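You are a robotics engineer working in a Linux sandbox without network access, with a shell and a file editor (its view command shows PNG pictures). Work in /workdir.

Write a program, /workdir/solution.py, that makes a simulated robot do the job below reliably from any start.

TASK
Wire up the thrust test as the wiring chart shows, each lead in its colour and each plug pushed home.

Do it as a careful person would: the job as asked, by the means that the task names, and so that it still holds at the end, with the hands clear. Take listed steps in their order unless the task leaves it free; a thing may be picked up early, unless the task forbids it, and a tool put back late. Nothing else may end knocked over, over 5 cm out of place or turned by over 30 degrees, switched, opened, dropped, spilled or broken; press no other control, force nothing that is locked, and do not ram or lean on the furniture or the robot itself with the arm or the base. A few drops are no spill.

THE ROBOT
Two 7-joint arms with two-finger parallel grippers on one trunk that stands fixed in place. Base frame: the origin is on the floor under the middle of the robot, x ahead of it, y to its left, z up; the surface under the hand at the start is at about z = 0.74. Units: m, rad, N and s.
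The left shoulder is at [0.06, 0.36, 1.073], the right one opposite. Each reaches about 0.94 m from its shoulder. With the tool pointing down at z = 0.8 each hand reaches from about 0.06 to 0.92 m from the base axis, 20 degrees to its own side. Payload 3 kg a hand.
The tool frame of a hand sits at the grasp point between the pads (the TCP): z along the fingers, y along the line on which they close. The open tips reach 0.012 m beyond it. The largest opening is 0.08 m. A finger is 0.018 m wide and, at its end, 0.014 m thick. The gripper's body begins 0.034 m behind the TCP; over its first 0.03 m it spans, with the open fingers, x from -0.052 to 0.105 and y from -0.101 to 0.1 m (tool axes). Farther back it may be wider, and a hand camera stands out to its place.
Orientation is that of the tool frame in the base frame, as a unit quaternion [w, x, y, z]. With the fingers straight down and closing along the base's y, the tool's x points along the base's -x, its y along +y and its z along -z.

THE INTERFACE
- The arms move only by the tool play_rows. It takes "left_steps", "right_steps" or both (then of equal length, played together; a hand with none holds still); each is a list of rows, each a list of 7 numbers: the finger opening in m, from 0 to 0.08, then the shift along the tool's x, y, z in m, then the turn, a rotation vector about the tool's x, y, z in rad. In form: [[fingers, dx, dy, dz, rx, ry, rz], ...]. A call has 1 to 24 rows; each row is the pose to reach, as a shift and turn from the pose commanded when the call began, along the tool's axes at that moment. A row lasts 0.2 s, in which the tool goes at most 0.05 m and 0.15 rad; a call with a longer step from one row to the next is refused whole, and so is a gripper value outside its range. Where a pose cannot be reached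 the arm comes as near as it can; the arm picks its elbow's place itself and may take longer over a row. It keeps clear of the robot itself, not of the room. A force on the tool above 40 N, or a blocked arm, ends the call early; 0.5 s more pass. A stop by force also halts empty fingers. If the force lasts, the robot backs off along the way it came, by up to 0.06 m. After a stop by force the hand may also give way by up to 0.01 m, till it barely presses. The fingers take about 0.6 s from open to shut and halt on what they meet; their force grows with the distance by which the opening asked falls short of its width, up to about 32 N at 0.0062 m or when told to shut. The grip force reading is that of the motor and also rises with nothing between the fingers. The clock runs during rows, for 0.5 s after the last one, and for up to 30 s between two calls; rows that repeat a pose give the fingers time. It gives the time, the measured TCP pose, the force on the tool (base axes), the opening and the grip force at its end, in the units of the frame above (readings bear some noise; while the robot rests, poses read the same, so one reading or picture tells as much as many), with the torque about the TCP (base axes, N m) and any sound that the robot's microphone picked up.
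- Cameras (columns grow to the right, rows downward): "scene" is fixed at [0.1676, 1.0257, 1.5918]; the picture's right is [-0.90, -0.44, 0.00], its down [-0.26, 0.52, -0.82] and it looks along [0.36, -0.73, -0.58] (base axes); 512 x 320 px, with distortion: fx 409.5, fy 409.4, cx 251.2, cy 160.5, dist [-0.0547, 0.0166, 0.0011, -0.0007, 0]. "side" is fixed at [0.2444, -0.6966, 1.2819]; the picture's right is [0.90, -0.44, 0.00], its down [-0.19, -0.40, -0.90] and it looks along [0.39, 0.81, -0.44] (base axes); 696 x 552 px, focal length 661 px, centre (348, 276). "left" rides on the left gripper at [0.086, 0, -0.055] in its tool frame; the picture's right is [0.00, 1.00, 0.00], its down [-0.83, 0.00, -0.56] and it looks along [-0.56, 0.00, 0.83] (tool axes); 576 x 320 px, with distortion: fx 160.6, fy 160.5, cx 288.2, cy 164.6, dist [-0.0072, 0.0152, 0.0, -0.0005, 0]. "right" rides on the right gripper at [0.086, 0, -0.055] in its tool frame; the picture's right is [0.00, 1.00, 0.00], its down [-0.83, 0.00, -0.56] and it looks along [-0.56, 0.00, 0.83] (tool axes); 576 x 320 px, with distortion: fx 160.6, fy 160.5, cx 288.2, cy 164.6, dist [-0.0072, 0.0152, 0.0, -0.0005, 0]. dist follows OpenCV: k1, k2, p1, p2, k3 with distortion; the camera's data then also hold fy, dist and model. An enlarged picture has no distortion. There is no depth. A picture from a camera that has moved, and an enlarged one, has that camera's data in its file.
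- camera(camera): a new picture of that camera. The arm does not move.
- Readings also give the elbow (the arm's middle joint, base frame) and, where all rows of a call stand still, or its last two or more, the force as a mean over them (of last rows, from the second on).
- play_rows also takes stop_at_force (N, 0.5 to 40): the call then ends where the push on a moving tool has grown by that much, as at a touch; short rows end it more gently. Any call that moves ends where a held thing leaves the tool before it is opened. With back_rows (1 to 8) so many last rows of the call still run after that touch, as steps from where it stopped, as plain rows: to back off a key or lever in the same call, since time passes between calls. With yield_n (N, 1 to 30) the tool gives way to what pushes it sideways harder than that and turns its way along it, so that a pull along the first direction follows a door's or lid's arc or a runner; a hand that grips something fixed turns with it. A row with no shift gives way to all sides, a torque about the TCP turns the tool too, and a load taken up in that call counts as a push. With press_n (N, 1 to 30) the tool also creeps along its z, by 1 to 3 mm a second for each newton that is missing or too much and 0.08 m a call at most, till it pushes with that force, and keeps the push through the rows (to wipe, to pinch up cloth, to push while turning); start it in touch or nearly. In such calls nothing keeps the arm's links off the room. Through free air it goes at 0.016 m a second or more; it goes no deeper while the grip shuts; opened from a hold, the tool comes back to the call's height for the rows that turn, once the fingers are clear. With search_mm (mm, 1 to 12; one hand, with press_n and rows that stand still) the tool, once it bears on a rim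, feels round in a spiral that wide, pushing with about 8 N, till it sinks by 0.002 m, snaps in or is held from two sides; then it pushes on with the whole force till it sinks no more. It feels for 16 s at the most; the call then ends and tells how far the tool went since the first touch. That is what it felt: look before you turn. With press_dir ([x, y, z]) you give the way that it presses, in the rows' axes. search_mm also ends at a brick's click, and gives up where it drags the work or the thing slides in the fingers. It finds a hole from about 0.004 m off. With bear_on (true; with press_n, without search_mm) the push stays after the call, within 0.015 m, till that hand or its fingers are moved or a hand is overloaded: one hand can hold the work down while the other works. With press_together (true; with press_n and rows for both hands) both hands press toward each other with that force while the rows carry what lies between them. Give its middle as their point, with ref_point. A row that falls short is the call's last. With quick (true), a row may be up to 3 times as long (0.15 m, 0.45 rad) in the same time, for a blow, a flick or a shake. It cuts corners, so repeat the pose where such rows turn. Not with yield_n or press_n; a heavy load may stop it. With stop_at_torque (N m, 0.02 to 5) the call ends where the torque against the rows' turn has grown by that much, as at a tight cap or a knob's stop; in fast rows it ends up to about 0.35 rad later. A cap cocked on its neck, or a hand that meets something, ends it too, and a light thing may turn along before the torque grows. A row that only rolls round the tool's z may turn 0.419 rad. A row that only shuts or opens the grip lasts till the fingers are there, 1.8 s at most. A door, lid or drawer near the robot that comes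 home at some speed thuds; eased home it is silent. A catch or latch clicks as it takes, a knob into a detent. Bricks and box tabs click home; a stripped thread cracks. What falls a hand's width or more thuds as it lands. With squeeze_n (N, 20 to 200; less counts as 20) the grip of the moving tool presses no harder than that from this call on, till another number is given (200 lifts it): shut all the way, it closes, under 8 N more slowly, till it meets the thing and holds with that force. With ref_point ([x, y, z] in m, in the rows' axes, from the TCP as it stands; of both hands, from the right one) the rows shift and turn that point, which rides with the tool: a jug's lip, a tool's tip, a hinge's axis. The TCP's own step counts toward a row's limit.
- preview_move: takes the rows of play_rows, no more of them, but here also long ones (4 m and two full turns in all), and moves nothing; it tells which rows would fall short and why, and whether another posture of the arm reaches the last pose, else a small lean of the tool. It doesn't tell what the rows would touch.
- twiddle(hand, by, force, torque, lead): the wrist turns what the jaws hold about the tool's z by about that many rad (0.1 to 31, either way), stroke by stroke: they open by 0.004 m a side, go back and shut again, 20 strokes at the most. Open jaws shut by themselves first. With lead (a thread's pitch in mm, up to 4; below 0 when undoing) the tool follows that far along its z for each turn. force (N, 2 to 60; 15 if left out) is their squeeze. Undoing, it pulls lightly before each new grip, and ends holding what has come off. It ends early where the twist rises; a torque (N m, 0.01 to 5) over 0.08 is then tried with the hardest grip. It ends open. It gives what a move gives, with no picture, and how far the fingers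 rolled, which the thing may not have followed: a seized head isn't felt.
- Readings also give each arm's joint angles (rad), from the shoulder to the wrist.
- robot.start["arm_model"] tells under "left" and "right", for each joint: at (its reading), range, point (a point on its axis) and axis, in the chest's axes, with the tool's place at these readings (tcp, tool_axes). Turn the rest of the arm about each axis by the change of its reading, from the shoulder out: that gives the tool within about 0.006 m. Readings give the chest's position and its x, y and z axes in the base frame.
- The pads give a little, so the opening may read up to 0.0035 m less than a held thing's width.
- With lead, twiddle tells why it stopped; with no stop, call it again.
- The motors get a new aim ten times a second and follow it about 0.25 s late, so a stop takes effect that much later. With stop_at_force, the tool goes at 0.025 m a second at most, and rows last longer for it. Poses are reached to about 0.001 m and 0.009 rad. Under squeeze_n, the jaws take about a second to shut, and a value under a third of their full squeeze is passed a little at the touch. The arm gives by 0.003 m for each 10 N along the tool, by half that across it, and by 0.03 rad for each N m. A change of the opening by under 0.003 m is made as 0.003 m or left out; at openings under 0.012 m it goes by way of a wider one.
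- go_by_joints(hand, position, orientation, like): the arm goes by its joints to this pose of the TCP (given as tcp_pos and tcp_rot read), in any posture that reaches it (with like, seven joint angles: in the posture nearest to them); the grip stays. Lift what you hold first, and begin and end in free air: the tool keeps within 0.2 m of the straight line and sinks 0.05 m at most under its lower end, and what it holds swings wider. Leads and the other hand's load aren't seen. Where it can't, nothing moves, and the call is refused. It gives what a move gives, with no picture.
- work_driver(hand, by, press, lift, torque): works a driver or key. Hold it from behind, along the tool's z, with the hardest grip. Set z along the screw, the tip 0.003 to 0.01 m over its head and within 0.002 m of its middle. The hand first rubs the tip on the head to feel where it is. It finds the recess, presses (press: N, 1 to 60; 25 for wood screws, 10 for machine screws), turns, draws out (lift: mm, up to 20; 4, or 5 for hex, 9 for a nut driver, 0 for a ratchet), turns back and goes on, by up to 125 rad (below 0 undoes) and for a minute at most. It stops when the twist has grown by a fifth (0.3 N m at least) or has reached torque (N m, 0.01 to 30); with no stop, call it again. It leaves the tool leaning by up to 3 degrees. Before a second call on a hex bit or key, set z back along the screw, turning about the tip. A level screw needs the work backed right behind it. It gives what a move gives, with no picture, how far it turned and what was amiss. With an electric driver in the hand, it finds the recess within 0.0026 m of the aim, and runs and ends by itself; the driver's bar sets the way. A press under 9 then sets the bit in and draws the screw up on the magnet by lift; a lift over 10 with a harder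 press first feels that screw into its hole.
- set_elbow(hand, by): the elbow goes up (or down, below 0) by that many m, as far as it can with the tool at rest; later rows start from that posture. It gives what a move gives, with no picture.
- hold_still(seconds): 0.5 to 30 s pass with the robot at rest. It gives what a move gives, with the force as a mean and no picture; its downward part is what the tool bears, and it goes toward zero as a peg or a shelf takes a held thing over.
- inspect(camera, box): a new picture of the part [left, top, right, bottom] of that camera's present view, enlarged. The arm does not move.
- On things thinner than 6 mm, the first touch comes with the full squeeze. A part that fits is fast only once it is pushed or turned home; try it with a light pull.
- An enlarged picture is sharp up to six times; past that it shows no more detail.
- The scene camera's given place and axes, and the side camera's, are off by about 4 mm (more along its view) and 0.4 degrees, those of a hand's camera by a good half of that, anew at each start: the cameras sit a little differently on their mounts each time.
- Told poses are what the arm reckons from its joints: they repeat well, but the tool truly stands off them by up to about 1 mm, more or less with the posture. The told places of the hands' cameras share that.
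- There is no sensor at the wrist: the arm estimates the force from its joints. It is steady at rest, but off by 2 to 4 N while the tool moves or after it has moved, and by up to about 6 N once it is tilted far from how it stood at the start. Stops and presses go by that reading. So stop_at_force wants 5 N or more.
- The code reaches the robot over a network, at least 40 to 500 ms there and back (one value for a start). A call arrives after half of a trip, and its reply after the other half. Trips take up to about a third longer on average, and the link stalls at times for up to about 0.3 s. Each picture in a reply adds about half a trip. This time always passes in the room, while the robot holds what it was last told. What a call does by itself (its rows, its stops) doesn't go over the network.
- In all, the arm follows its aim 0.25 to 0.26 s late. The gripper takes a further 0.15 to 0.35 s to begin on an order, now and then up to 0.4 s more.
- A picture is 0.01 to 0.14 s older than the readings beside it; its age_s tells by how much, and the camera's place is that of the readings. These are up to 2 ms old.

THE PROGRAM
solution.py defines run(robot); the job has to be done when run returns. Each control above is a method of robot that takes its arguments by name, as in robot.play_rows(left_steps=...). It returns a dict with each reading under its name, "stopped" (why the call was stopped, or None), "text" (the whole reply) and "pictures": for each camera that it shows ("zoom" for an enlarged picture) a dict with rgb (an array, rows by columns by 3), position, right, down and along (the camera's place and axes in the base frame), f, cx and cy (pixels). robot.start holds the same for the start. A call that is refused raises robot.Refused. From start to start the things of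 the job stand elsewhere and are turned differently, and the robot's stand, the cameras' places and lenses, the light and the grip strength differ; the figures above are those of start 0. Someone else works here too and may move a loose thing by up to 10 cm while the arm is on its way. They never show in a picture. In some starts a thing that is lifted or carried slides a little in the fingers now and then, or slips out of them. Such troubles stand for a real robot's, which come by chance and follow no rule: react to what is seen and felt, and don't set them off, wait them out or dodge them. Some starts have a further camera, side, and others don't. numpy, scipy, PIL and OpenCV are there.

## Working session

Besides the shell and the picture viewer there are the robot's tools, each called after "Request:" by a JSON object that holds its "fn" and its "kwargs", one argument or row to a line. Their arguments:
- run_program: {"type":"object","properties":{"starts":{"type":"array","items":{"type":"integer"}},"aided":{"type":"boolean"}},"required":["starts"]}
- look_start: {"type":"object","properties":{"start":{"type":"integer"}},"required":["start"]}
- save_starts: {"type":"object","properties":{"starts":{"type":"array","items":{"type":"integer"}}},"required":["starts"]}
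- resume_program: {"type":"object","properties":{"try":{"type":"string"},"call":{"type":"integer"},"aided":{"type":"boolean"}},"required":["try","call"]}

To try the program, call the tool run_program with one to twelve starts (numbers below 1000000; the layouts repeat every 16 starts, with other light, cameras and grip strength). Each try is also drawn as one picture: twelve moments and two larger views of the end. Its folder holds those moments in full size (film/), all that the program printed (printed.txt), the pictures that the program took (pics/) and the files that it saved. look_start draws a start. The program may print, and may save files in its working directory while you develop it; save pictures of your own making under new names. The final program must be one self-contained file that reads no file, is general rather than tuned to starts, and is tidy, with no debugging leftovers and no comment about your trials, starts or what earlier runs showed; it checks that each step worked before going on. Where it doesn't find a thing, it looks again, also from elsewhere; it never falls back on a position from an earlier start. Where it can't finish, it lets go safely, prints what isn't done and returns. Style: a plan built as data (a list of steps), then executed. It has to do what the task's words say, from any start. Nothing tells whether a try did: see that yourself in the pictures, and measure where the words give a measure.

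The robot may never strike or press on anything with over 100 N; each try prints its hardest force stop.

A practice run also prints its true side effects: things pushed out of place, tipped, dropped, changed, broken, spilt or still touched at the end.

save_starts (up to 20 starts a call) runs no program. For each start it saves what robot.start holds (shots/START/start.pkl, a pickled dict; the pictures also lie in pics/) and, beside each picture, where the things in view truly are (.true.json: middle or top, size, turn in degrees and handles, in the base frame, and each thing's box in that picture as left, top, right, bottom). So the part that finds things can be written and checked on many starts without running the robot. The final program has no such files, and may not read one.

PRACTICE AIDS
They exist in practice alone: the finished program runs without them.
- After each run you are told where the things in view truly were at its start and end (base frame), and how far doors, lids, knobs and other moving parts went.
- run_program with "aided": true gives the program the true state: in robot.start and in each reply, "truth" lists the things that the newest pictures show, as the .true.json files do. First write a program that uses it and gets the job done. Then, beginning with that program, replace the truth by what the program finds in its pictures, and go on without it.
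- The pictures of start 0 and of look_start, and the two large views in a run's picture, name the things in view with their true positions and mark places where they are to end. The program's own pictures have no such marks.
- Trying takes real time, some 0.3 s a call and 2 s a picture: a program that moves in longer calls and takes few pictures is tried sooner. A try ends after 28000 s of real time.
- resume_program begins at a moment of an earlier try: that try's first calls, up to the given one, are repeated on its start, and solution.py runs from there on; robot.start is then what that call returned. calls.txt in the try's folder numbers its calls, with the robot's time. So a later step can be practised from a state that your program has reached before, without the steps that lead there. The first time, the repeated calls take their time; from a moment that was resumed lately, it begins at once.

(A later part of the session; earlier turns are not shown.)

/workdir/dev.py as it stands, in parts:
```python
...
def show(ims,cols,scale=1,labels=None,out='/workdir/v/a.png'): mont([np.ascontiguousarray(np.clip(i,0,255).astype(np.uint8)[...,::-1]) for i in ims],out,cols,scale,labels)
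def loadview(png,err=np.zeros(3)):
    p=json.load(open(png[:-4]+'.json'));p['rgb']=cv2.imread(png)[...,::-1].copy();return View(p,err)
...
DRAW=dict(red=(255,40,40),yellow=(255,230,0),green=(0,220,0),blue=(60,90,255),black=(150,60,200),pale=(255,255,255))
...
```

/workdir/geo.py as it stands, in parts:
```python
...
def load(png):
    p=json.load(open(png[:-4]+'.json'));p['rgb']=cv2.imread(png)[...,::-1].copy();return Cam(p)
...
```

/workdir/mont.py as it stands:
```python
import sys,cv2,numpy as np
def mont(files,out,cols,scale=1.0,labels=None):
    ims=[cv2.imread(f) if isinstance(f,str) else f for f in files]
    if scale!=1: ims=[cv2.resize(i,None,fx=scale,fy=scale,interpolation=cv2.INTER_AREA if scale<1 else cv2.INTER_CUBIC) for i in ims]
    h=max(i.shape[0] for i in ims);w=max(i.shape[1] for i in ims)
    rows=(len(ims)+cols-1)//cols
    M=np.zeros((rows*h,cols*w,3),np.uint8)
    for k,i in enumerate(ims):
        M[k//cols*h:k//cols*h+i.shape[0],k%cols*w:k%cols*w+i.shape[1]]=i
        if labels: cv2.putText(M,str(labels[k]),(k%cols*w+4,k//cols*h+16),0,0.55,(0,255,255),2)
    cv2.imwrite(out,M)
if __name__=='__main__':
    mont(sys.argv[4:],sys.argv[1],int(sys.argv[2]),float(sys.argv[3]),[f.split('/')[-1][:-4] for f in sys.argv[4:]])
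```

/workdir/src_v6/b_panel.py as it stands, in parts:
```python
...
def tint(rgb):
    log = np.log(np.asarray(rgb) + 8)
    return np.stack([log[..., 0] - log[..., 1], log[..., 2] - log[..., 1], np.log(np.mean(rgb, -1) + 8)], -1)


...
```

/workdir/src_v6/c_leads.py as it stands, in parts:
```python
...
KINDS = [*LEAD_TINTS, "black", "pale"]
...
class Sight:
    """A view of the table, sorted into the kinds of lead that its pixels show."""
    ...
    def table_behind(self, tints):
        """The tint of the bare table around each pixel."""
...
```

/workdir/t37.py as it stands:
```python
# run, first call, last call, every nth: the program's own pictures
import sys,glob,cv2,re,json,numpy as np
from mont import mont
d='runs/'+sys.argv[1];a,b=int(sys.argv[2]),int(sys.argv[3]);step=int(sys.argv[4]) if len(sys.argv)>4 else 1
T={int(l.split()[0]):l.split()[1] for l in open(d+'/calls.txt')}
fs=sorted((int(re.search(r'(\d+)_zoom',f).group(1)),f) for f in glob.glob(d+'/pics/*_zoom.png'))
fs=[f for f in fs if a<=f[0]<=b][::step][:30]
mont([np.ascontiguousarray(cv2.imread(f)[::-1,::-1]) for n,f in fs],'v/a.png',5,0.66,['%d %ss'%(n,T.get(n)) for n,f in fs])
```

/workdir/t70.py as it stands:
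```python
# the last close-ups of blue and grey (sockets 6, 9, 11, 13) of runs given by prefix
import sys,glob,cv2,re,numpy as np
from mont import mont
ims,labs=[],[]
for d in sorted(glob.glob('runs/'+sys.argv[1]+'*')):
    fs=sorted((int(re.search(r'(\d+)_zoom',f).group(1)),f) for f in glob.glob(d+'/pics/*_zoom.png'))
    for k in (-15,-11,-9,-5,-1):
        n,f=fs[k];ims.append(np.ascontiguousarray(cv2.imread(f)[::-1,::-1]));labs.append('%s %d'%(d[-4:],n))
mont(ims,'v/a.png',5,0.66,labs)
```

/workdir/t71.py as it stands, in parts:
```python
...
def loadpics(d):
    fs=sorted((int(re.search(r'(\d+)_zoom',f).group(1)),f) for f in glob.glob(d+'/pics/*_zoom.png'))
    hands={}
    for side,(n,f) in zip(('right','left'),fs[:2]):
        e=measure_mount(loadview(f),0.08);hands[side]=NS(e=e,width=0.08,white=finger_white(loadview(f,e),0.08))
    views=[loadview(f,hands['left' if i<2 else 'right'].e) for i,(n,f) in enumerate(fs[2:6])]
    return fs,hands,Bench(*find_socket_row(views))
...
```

View /workdir/v/a.png

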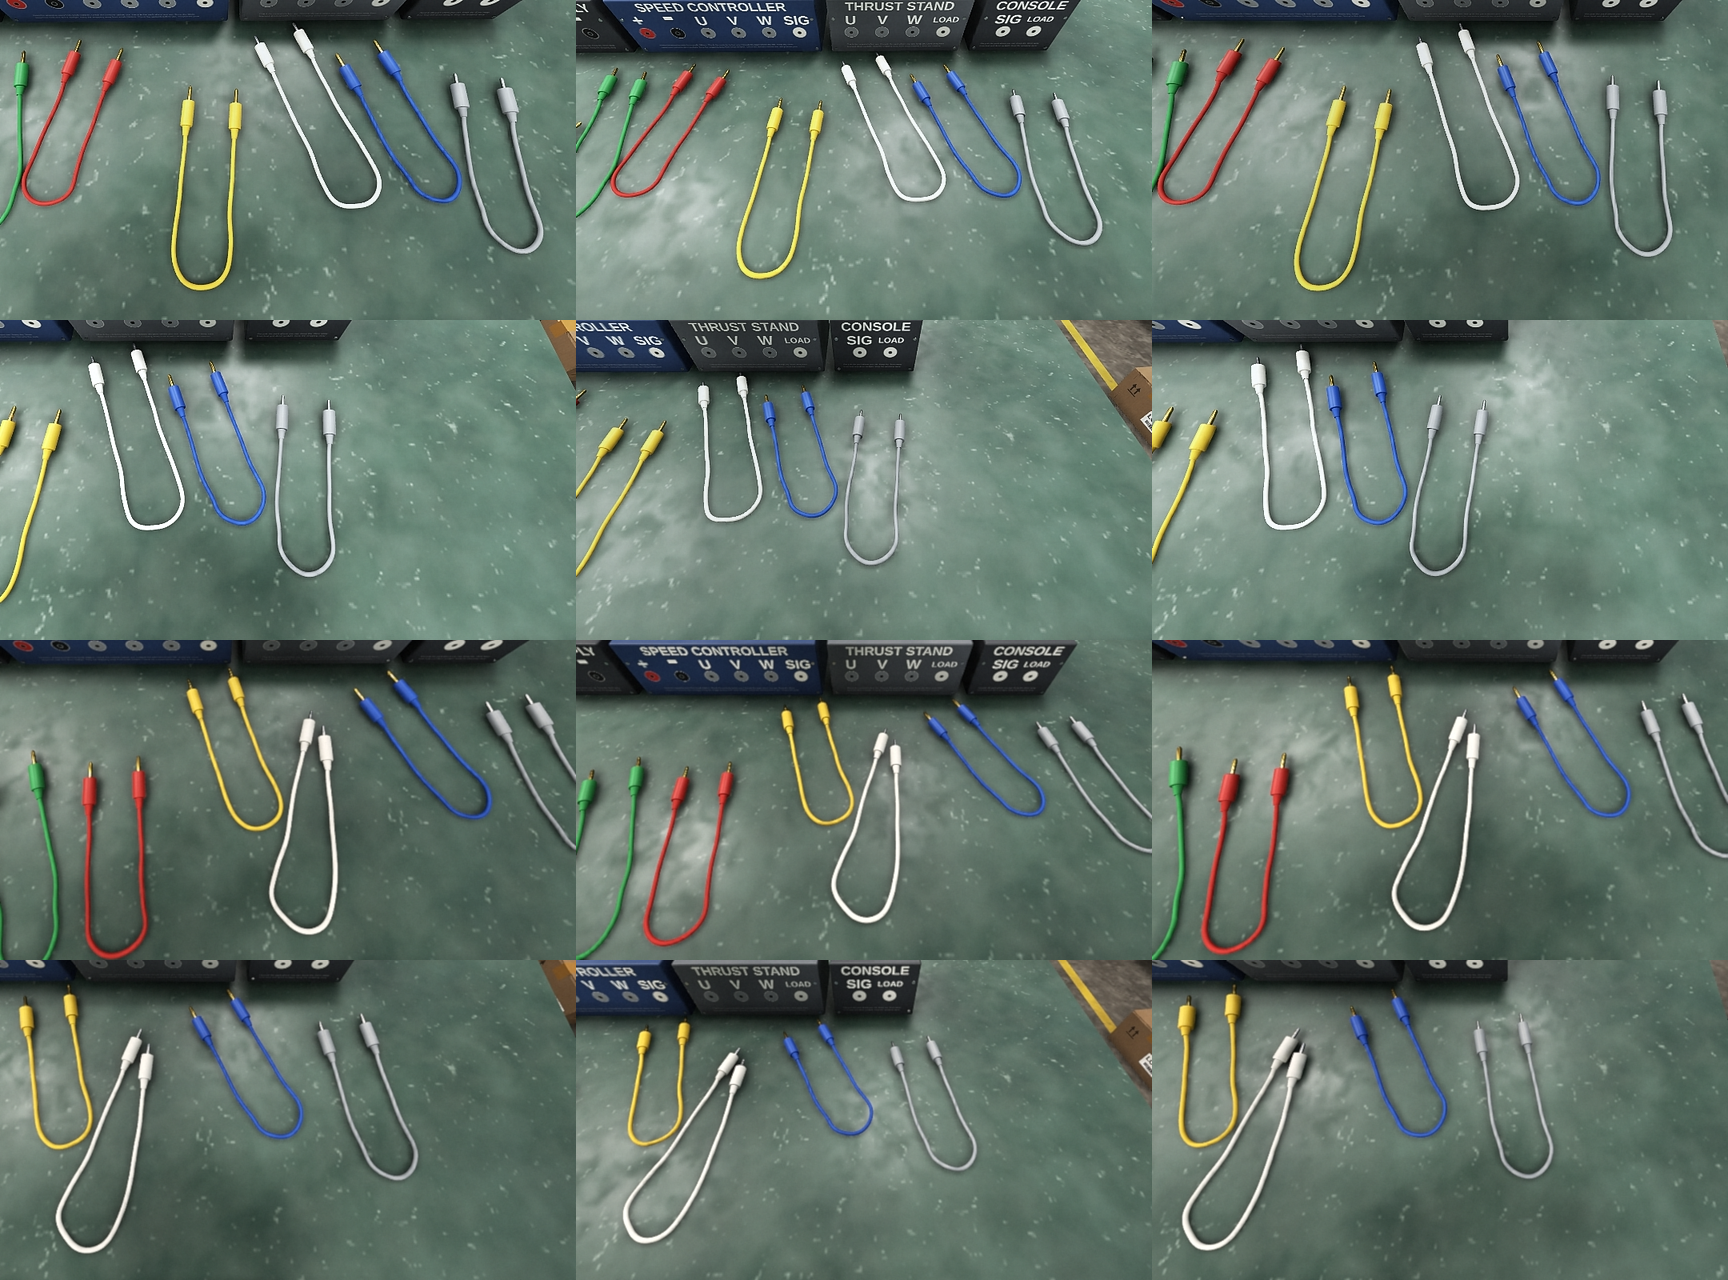

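Request:
{"fn": "run_program", "kwargs": {
  "starts": [3024,3027,3029,3031,3032,3033]
}}

```text
start 3024: the program ran to its end; ended at 1421 s after 831 calls; force stops 0; side effects: none; picture: runs/032_start3024/film.png
truly, at the start (base frame, m): black lead middle [0.502, 0.347, 0.743]; black plug middle [0.577, 0.41, 0.746], turned -65.0 degrees; black plug middle [0.598, 0.362, 0.746], turned -65.0 degrees; green lead middle [0.492, 0.231, 0.742]; green plug middle [0.57, 0.304, 0.746], turned -60.0 degrees; green plug middle [0.595, 0.259, 0.746], turned -60.0 degrees; red lead middle [0.601, 0.221, 0.745]; red plug middle [0.701, 0.223, 0.746], turned -113.0 degrees; red plug middle [0.681, 0.175, 0.746], turned -113.0 degrees; yellow lead middle [0.55, 0.067, 0.742]; yellow plug middle [0.648, 0.098, 0.746], turned -87.0 degrees; yellow plug middle [0.65, 0.046, 0.746], turned -87.0 degrees; white lead middle [0.557, -0.029, 0.742]; white plug middle [0.664, 0.01, 0.746], turned -83.0 degrees; white plug middle [0.671, -0.042, 0.746], turned -83.0 degrees; blue lead middle [0.591, -0.152, 0.743]
truly, at the end (base frame, m): black lead middle [0.665, 0.314, 0.762]; black plug middle [0.75, 0.383, 0.78], turned -90.0 degrees; black plug middle [0.75, 0.259, 0.78], turned -90.0 degrees; green lead middle [0.676, 0.044, 0.768]; green plug middle [0.75, 0.173, 0.78], turned -90.0 degrees; green plug middle [0.75, -0.072, 0.78], turned -90.0 degrees; red lead middle [0.663, 0.368, 0.767]; red plug middle [0.75, 0.426, 0.78], turned -90.0 degrees; red plug middle [0.75, 0.302, 0.78], turned -89.0 degrees; yellow lead middle [0.671, 0.112, 0.762]; yellow plug middle [0.75, 0.216, 0.78], turned -90.0 degrees; yellow plug middle [0.75,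 0.014, 0.78], turned -90.0 degrees; white lead middle [0.672, -0.055, 0.763]; white plug middle [0.748, 0.087, 0.78], turned -90.0 degrees; white plug middle [0.748, -0.198, 0.78], turned -90.0 degrees; blue lead middle [0.668, 0.054, 0.762]
Setback: the white plug is no longer where it was seen.
Setback: the white plug is no longer where it was seen.
All plugs are home.

start 3027: the program ran to its end; ended at 1351 s after 773 calls; force stops 0; side effects: none; picture: runs/032_start3027/film.png
truly, at the start (base frame, m): black lead middle [0.651, 0.309, 0.743]; black plug middle [0.726, 0.371, 0.746], turned -65.0 degrees; black plug middle [0.747, 0.324, 0.746], turned -65.0 degrees; green lead middle [0.613, 0.226, 0.742]; green plug middle [0.71, 0.273, 0.746], turned -78.0 degrees; green plug middle [0.72, 0.222, 0.746], turned -78.0 degrees; red lead middle [0.671, 0.148, 0.743]; red plug middle [0.763, 0.179, 0.746], turned -87.0 degrees; red plug middle [0.766, 0.127, 0.746], turned -87.0 degrees; yellow lead middle [0.654, 0.075, 0.742]; yellow plug middle [0.754, 0.055, 0.746], turned -116.0 degrees; yellow plug middle [0.732, 0.008, 0.746], turned -116.0 degrees; white lead middle [0.637, -0.067, 0.742]; white plug middle [0.751, -0.052, 0.746], turned -96.0 degrees; white plug middle [0.745, -0.104, 0.746], turned -96.0 degrees; blue lead middle [0.639, -0.196, 0.743]
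truly, at the end (base frame, m): black lead middle [0.715, 0.263, 0.762]; black plug middle [0.8, 0.333, 0.78], turned -90.0 degrees; black plug middle [0.8, 0.209, 0.78], turned -90.0 degrees; green lead middle [0.726, -0.005, 0.768]; green plug middle [0.8, 0.123, 0.78], turned -90.0 degrees; green plug middle [0.8, -0.122, 0.78], turned -90.0 degrees; red lead middle [0.713, 0.319, 0.763]; red plug middle [0.8, 0.376, 0.78], turned -90.0 degrees; red plug middle [0.8, 0.252, 0.78], turned -90.0 degrees; yellow lead middle [0.72, 0.063, 0.761]; yellow plug middle [0.8, 0.166, 0.78], turned -90.0 degrees; yellow plug middle [0.8, -0.036, 0.78], turned -90.0 degrees; white lead middle [0.722, -0.106, 0.764]; white plug middle [0.798, 0.037, 0.78], turned -89.0 degrees; white plug middle [0.798, -0.248, 0.78], turned -91.0 degrees; blue lead middle [0.72, 0.008, 0.763]
All plugs are home.

start 3029: the program ran to its end; ended at 1509 s after 781 calls; force stops 0; side effects: none; picture: runs/032_start3029/film.png
truly, at the start (base frame, m): black lead middle [0.573, 0.358, 0.743]; black plug middle [0.669, 0.372, 0.746], turned -97.0 degrees; black plug middle [0.663, 0.32, 0.746], turned -97.0 degrees; green lead middle [0.575, 0.211, 0.742]; green plug middle [0.67, 0.259, 0.746], turned -77.0 degrees; green plug middle [0.682, 0.208, 0.746], turned -77.0 degrees; red lead middle [0.657, 0.177, 0.744]; red plug middle [0.755, 0.197, 0.746], turned -104.0 degrees; red plug middle [0.742, 0.147, 0.746], turned -104.0 degrees; yellow lead middle [0.615, 0.001, 0.742]; yellow plug middle [0.706, 0.054, 0.746], turned -70.0 degrees; yellow plug middle [0.715, 0.004, 0.746], turned -74.0 degrees; white lead middle [0.621, -0.072, 0.742]; white plug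 middle [0.731, -0.04, 0.746], turned -84.0 degrees; white plug middle [0.735, -0.091, 0.746], turned -87.0 degrees; blue lead middle [0.607, -0.136, 0.744]
truly, at the end (base frame, m): black lead middle [0.713, 0.268, 0.761]; black plug middle [0.8, 0.333, 0.78], turned -90.0 degrees; black plug middle [0.8, 0.209, 0.78], turned -90.0 degrees; green lead middle [0.725, -0.003, 0.768]; green plug middle [0.8, 0.123, 0.78], turned -91.0 degrees; green plug middle [0.8, -0.122, 0.78], turned -90.0 degrees; red lead middle [0.714, 0.31, 0.765]; red plug middle [0.8, 0.376, 0.78], turned -90.0 degrees; red plug middle [0.8, 0.252, 0.78], turned -90.0 degrees; yellow lead middle [0.721, 0.062, 0.762]; yellow plug middle [0.8, 0.166, 0.78], turned -90.0 degrees; yellow plug middle [0.8, -0.036, 0.78], turned -90.0 degrees; white lead middle [0.722, -0.106, 0.765]; white plug middle [0.798, 0.037, 0.78], turned -89.0 degrees; white plug middle [0.798, -0.249, 0.78], turned -90.0 degrees; blue lead middle [0.721, 0.012, 0.763]
All plugs are home.

start 3031: the program ran to its end; ended at 1483 s after 777 calls; force stops 0; side effects: none; picture: runs/032_start3031/film.png
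truly, at the start (base frame, m): black lead middle [0.541, 0.426, 0.743]; black plug middle [0.635, 0.404, 0.746], turned -118.0 degrees; black plug middle [0.611, 0.358, 0.746], turned -118.0 degrees; green lead middle [0.59, 0.309, 0.742]; green plug middle [0.697, 0.345, 0.746], turned -82.0 degrees; green plug middle [0.689, 0.3, 0.746], turned -82.0 degrees; red lead middle [0.606, 0.24, 0.743]; red plug middle [0.704, 0.244, 0.746], turned -100.0 degrees; red plug middle [0.692, 0.195, 0.746], turned -105.0 degrees; yellow lead middle [0.542, 0.088, 0.742]; yellow plug middle [0.642, 0.107, 0.746], turned -94.0 degrees; yellow plug middle [0.638, 0.055, 0.746], turned -94.0 degrees; white lead middle [0.615, -0.045, 0.742]; white plug middle [0.711, 0.019, 0.746], turned -70.0 degrees; white plug middle [0.729, -0.03, 0.746], turned -70.0 degrees; blue lead middle [0.604, -0.134, 0.743]
truly, at the end (base frame, m): black lead middle [0.664, 0.315, 0.762]; black plug middle [0.75, 0.383, 0.78], turned -90.0 degrees; black plug middle [0.75, 0.259, 0.78], turned -90.0 degrees; green lead middle [0.676, 0.044, 0.768]; green plug middle [0.75, 0.173, 0.78], turned -89.0 degrees; green plug middle [0.75, -0.072, 0.78], turned -90.0 degrees; red lead middle [0.663, 0.369, 0.763]; red plug middle [0.75, 0.426, 0.78], turned -90.0 degrees; red plug middle [0.75, 0.302, 0.78], turned -90.0 degrees; yellow lead middle [0.671, 0.112, 0.762]; yellow plug middle [0.75, 0.216, 0.78], turned -90.0 degrees; yellow plug middle [0.75, 0.014, 0.78], turned -90.0 degrees; white lead middle [0.673, -0.056, 0.761]; white plug middle [0.748, 0.087, 0.78], turned -89.0 degrees; white plug middle [0.748, -0.199, 0.78], turned -90.0 degrees; blue lead middle [0.668, 0.054, 0.761]
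All plugs are home.

start 3032: the program ran to its end; ended at 1437 s after 790 calls; force stops 0; side effects: none; picture: runs/032_start3032/film.png
truly, at the start (base frame, m): black lead middle [0.622, 0.429, 0.743]; black plug middle [0.718, 0.415, 0.746], turned -114.0 degrees; black plug middle [0.697, 0.367, 0.746], turned -114.0 degrees; green lead middle [0.518, 0.295, 0.742]; green plug middle [0.624, 0.287, 0.746], turned -108.0 degrees; green plug middle [0.608, 0.238, 0.746], turned -108.0 degrees; red lead middle [0.551, 0.152, 0.743]; red plug middle [0.645, 0.176, 0.746], turned -91.0 degrees; red plug middle [0.644, 0.124, 0.746], turned -91.0 degrees; yellow lead middle [0.617, 0.034, 0.742]; yellow plug middle [0.707, 0.081, 0.746], turned -77.0 degrees; yellow plug middle [0.719, 0.03, 0.746], turned -77.0 degrees; white lead middle [0.547, -0.069, 0.742]; white plug middle [0.661, -0.054, 0.746], turned -96.0 degrees; white plug middle [0.656, -0.106, 0.746], turned -96.0 degrees; blue lead middle [0.557, -0.155, 0.743]
truly, at the end (base frame, m): black lead middle [0.665, 0.264, 0.762]; black plug middle [0.75, 0.334, 0.78], turned -90.0 degrees; black plug middle [0.75, 0.21, 0.78], turned -90.0 degrees; green lead middle [0.676, -0.005, 0.768]; green plug middle [0.75, 0.124, 0.78], turned -91.0 degrees; green plug middle [0.75, -0.121, 0.78], turned -90.0 degrees; red lead middle [0.663, 0.319, 0.763]; red plug middle [0.75, 0.376, 0.78], turned -90.0 degrees; red plug middle [0.75, 0.253, 0.78], turned -90.0 degrees; yellow lead middle [0.67, 0.063, 0.761]; yellow plug middle [0.75, 0.167, 0.78], turned -90.0 degrees; yellow plug middle [0.75, -0.035, 0.78], turned -90.0 degrees; white lead middle [0.672, -0.105, 0.764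]; white plug middle [0.748, 0.037, 0.78], turned -90.0 degrees; white plug middle [0.748, -0.248, 0.78], turned -91.0 degrees; blue lead middle [0.67, 0.008, 0.763]
All plugs are home.

start 3033: the program ran to its end; ended at 1385 s after 766 calls; force stops 0; side effects: none; picture: runs/032_start3033/film.png
truly, at the start (base frame, m): black lead middle [0.493, 0.331, 0.743]; black plug middle [0.581, 0.372, 0.746], turned -80.0 degrees; black plug middle [0.59, 0.321, 0.746], turned -80.0 degrees; green lead middle [0.511, 0.212, 0.742]; green plug middle [0.599, 0.272, 0.746], turned -69.0 degrees; green plug middle [0.618, 0.224, 0.746], turned -69.0 degrees; red lead middle [0.513, 0.125, 0.743]; red plug middle [0.603, 0.163, 0.746], turned -83.0 degrees; red plug middle [0.609, 0.112, 0.746], turned -83.0 degrees; yellow lead middle [0.622, 0.0, 0.742]; yellow plug middle [0.708, 0.055, 0.746], turned -72.0 degrees; yellow plug middle [0.724, 0.006, 0.746], turned -74.0 degrees; white lead middle [0.548, -0.064, 0.742]; white plug middle [0.667, -0.076, 0.746], turned -107.0 degrees; white plug middle [0.647, -0.094, 0.746], turned -92.0 degrees; blue lead middle [0.626, -0.22, 0.743]
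truly, at the end (base frame, m): black lead middle [0.664, 0.265, 0.762]; black plug middle [0.75, 0.334, 0.78], turned -90.0 degrees; black plug middle [0.75, 0.21, 0.78], turned -90.0 degrees; green lead middle [0.676, -0.005, 0.768]; green plug middle [0.75, 0.124, 0.78], turned -90.0 degrees; green plug middle [0.75, -0.121, 0.78], turned -90.0 degrees; red lead middle [0.663, 0.319, 0.762]; red plug middle [0.75, 0.376, 0.78], turned -90.0 degrees; red plug middle [0.75, 0.253, 0.78], turned -90.0 degrees; yellow lead middle [0.671, 0.062, 0.762]; yellow plug middle [0.75, 0.166, 0.78], turned -90.0 degrees; yellow plug middle [0.75, -0.035, 0.78], turned -90.0 degrees; white lead middle [0.672, -0.104, 0.764]; white plug middle [0.748, 0.037, 0.78], turned -89.0 degrees; white plug middle [0.748, -0.248, 0.78], turned -91.0 degrees; blue lead middle [0.67, 0.006, 0.763]
All plugs are home.
```

```bash
cd /workdir && python3 t70.py 032
```

```text
(no output)
```

View /workdir/v/a.png

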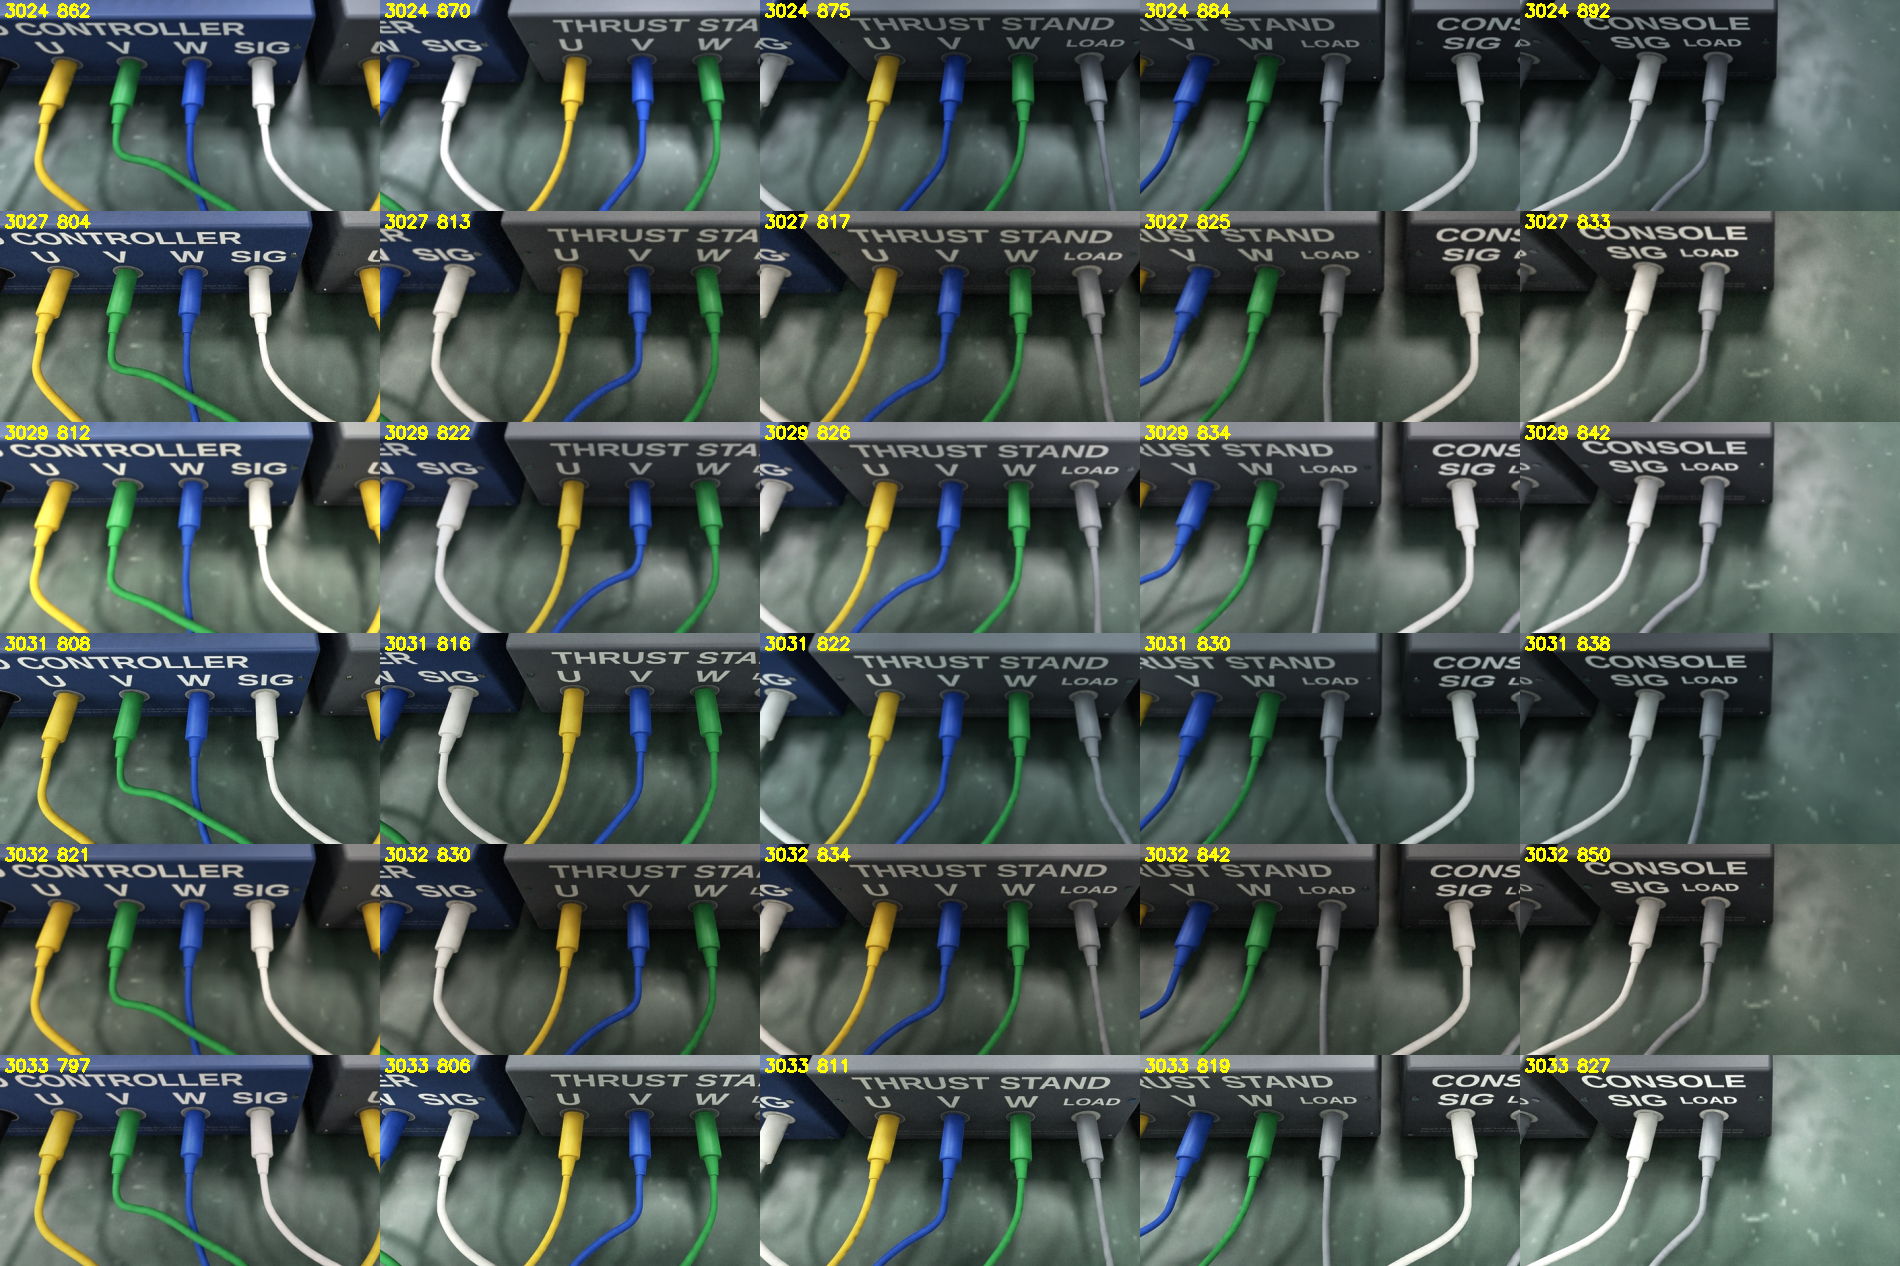

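```bash
cd /workdir && cat > t72.py <<'EOF'
# the zoom of each picture of a run, to find the steps
import sys,glob,re,json
d='runs/'+sys.argv[1]
fs=sorted((int(re.search(r'(\d+)_zoom',f).group(1)),f) for f in glob.glob(d+'/pics/*_zoom.json'))
print(' '.join('%d:%s'%(n,{289:'S',482:'c',562:'H'}.get(min((289,482,562,321,401,369),key=lambda v:abs(v-json.load(open(f))['f'])),'.')) for n,f in fs))
EOF
python3 t72.py 032_start3024
```

```text
3:. 7:. 9:c 10:c 14:c 15:c 19:. 21:. 23:. 25:. 28:. 30:. 36:. 38:. 40:. 43:. 45:. 47:. 51:. 53:S 55:S 58:S 60:S 63:S 65:S 69:S 71:S 74:S 76:S 79:S 81:S 83:S 86:S 88:S 104:S 106:S 108:S 123:S 125:S 128:S 142:S 145:S 147:S 163:S 165:S 167:S 181:S 183:S 185:S 188:S 190:S 192:S 195:S 198:S 200:S 203:c 205:c 211:H 226:S 228:S 230:S 233:c 235:c 249:S 251:S 253:S 256:c 258:c 264:H 278:S 280:S 282:S 285:S 287:S 289:S 293:c 295:c 301:H 315:S 317:S 319:S 322:c 324:c 327:S 329:S 331:S 335:c 337:c 340:S 342:S 344:S 347:c 349:c 361:S 363:S 365:S 370:c 372:c 377:H 393:S 395:S 397:S 400:S 402:S 404:S 406:S 408:S 410:S 414:c 416:c 422:H 435:S 437:S 439:S 443:c 445:c 456:S 458:S 460:S 464:c 466:c 471:H 485:S 487:S 489:S 492:S 494:S 496:S 500:c 502:c 508:H 523:S 525:S 527:S 530:c 532:c 539:H 554:S 556:S 558:S 562:c 564:c 569:H 585:S 587:S 589:S 592:c 594:c 605:S 607:S 609:S 612:c 614:c 620:H 634:S 636:S 638:S 640:S 642:S 644:S 648:c 650:c 661:S 663:S 665:S 667:S 669:S 671:S 674:c 676:c 682:H 697:S 699:S 701:S 704:c 706:c 719:S 721:S 723:S 726:c 728:c 733:H 747:S 749:S 751:S 753:S 755:S 757:S 761:c 763:c 768:H 785:S 787:S 789:S 792:c 794:c 806:S 808:S 810:S 813:c 815:c 821:H 836:c 838:c 840:c 842:c 844:c 846:c 848:c 850:c 852:c 854:c 856:c 858:c 860:c 862:c 864:c 866:c 868:c 870:c 873:c 875:c 877:c 879:c 882:c 884:c 886:c 888:c 890:c 892:c
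```

```bash
cd /workdir && python3 t37.py 032_start3024 278 378
```

```text
(no output)
```

View /workdir/v/a.png

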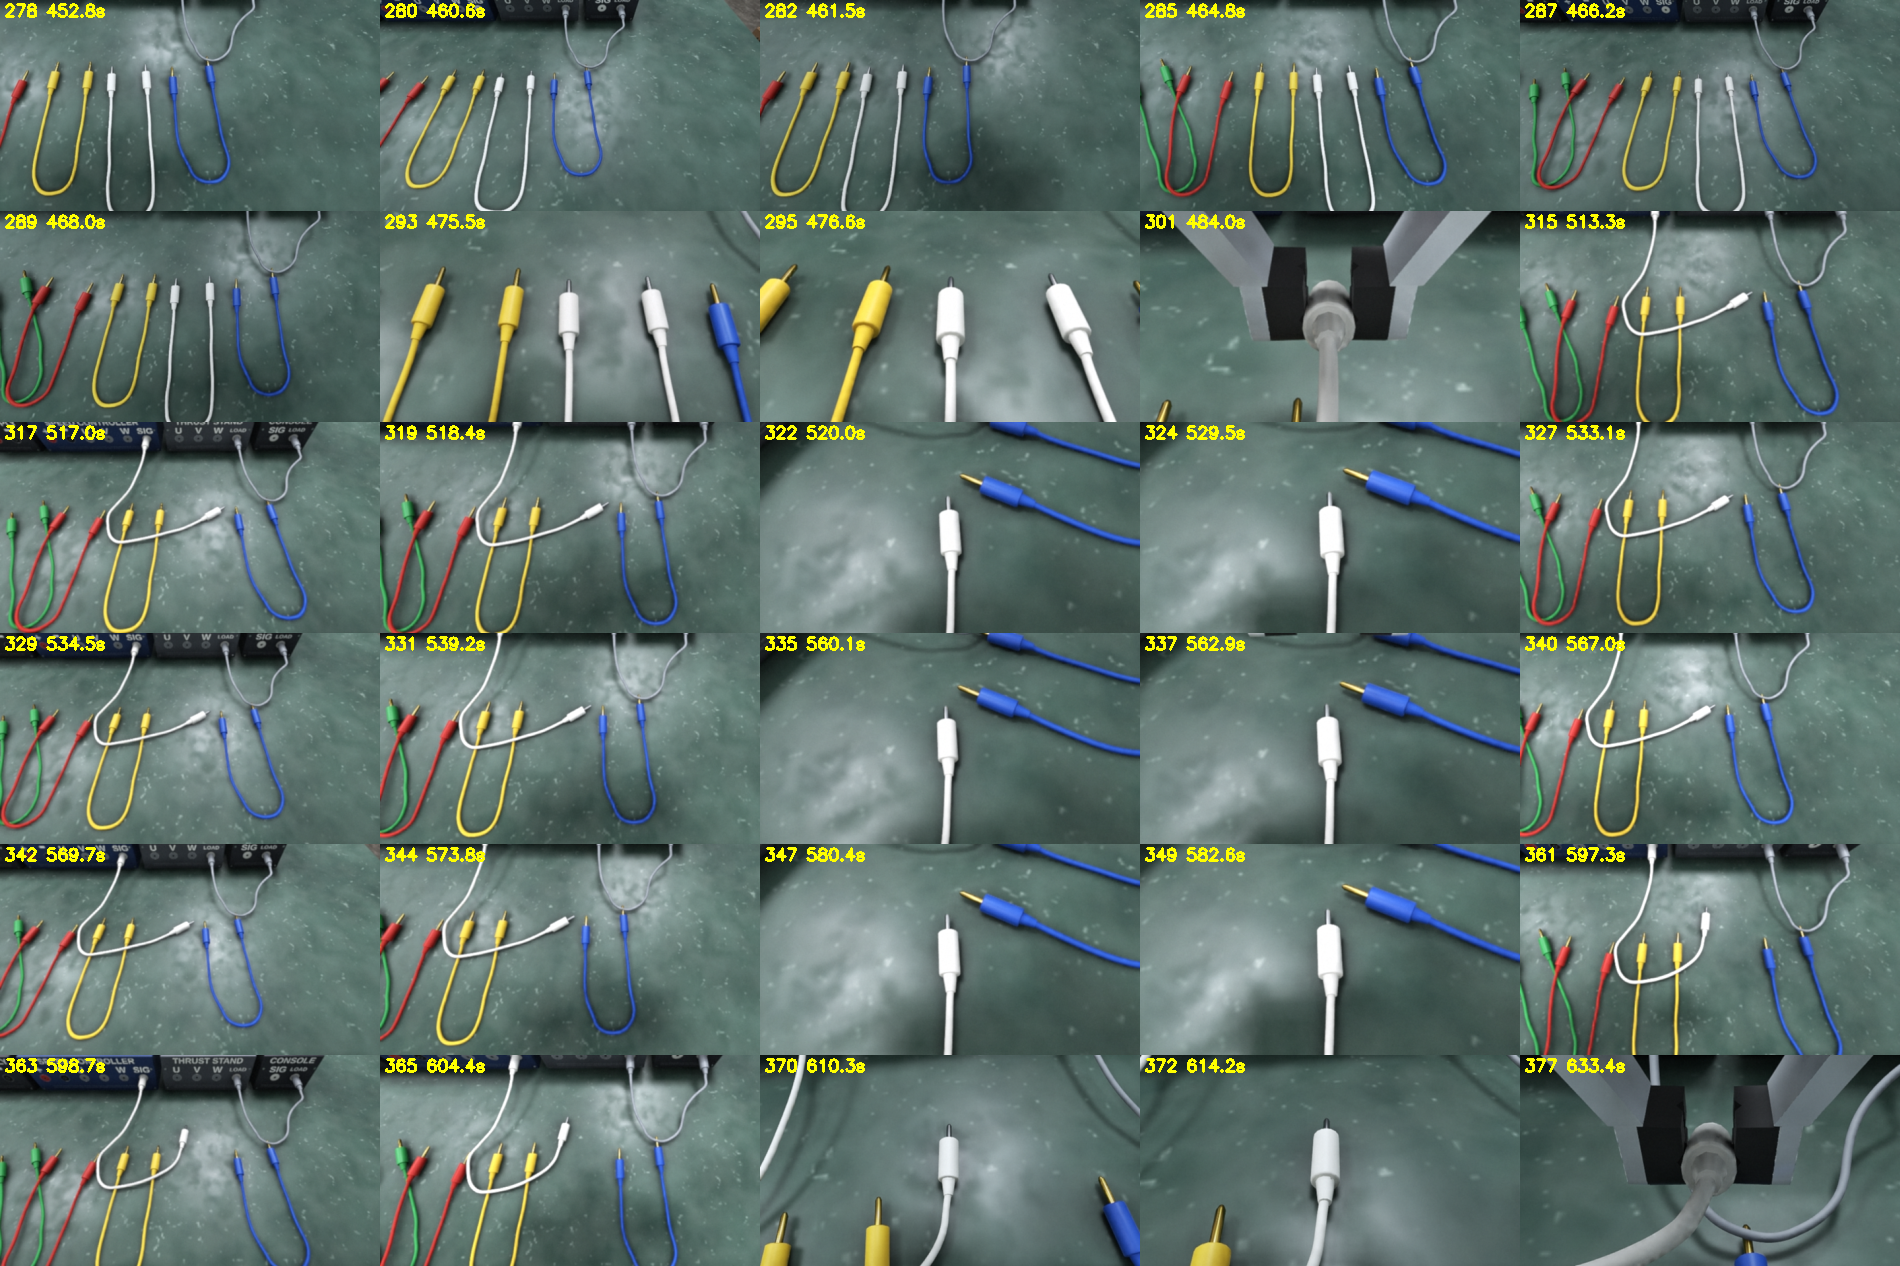

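```bash
cd /workdir && cat > t73.py <<'EOF'
from t71 import *
d,side=sys.argv[1:3];fs,hands,B=loadpics('runs/'+d);F=dict(fs);h=hands[side];print(h.white)
ims=[]
for n in map(int,sys.argv[3:]):
    s=Sight(loadview(F[n],h.e),h,B)
    tints=tint(cv2.GaussianBlur(s.view.rgb,(0,0),0.7))-h.white*[1,1,0];table=s.table_behind(tints)
    print(n,'table',table[160,288],'mid',tints[160,288],'corner',table[40,60])
    m=sum(s.masks[c][...,None]*np.array(DRAW[c]) for c in KINDS)
    ims+=[s.view.rgb[::-1,::-1],m[::-1,::-1],np.dstack([np.clip(np.linalg.norm(tints[...,:2],axis=-1)*800,0,255)]*3)[::-1,::-1]]
show(ims,3,1)
EOF
python3 t73.py 032_start3024 right 322 324 347 349; grep -n "def tint" -A8 src/*.py
```

```text
[-0.0819  0.0361  5.031 ]
322 table [-0.0797 -0.0622  4.7191] mid [ 0.0844 -0.0339  5.5704] corner [-0.143  -0.1013  4.3624]
324 table [-0.092  -0.0669  4.7405] mid [ 0.0808 -0.0379  5.5702] corner [-0.1506 -0.1     4.4053]
347 table [-0.0736 -0.0598  4.7651] mid [ 0.0826 -0.0355  5.5716] corner [-0.1448 -0.1012  4.3911]
349 table [-0.0914 -0.067   4.742 ] mid [ 0.0818 -0.0364  5.5719] corner [-0.148  -0.1007  4.4241]
src/b_panel.py:153:def tint(rgb):
src/b_panel.py-154-    log = np.log(np.asarray(rgb) + 8)
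src/b_panel.py-155-    return np.stack([log[..., 0] - log[..., 1], log[..., 2] - log[..., 1], np.log(np.mean(rgb, -1) + 8)], -1)
src/b_panel.py-156-
src/b_panel.py-157-
src/b_panel.py-158-def find_terminals(grey):
src/b_panel.py-159-    """The chart's row of white terminal dots from left to right (the camera is upside down)."""
src/b_panel.py-160-    least_light = cv2.GaussianBlur(grey, (0, 0), 0.7)
src/b_panel.py-161-    best = (0.0,)
```

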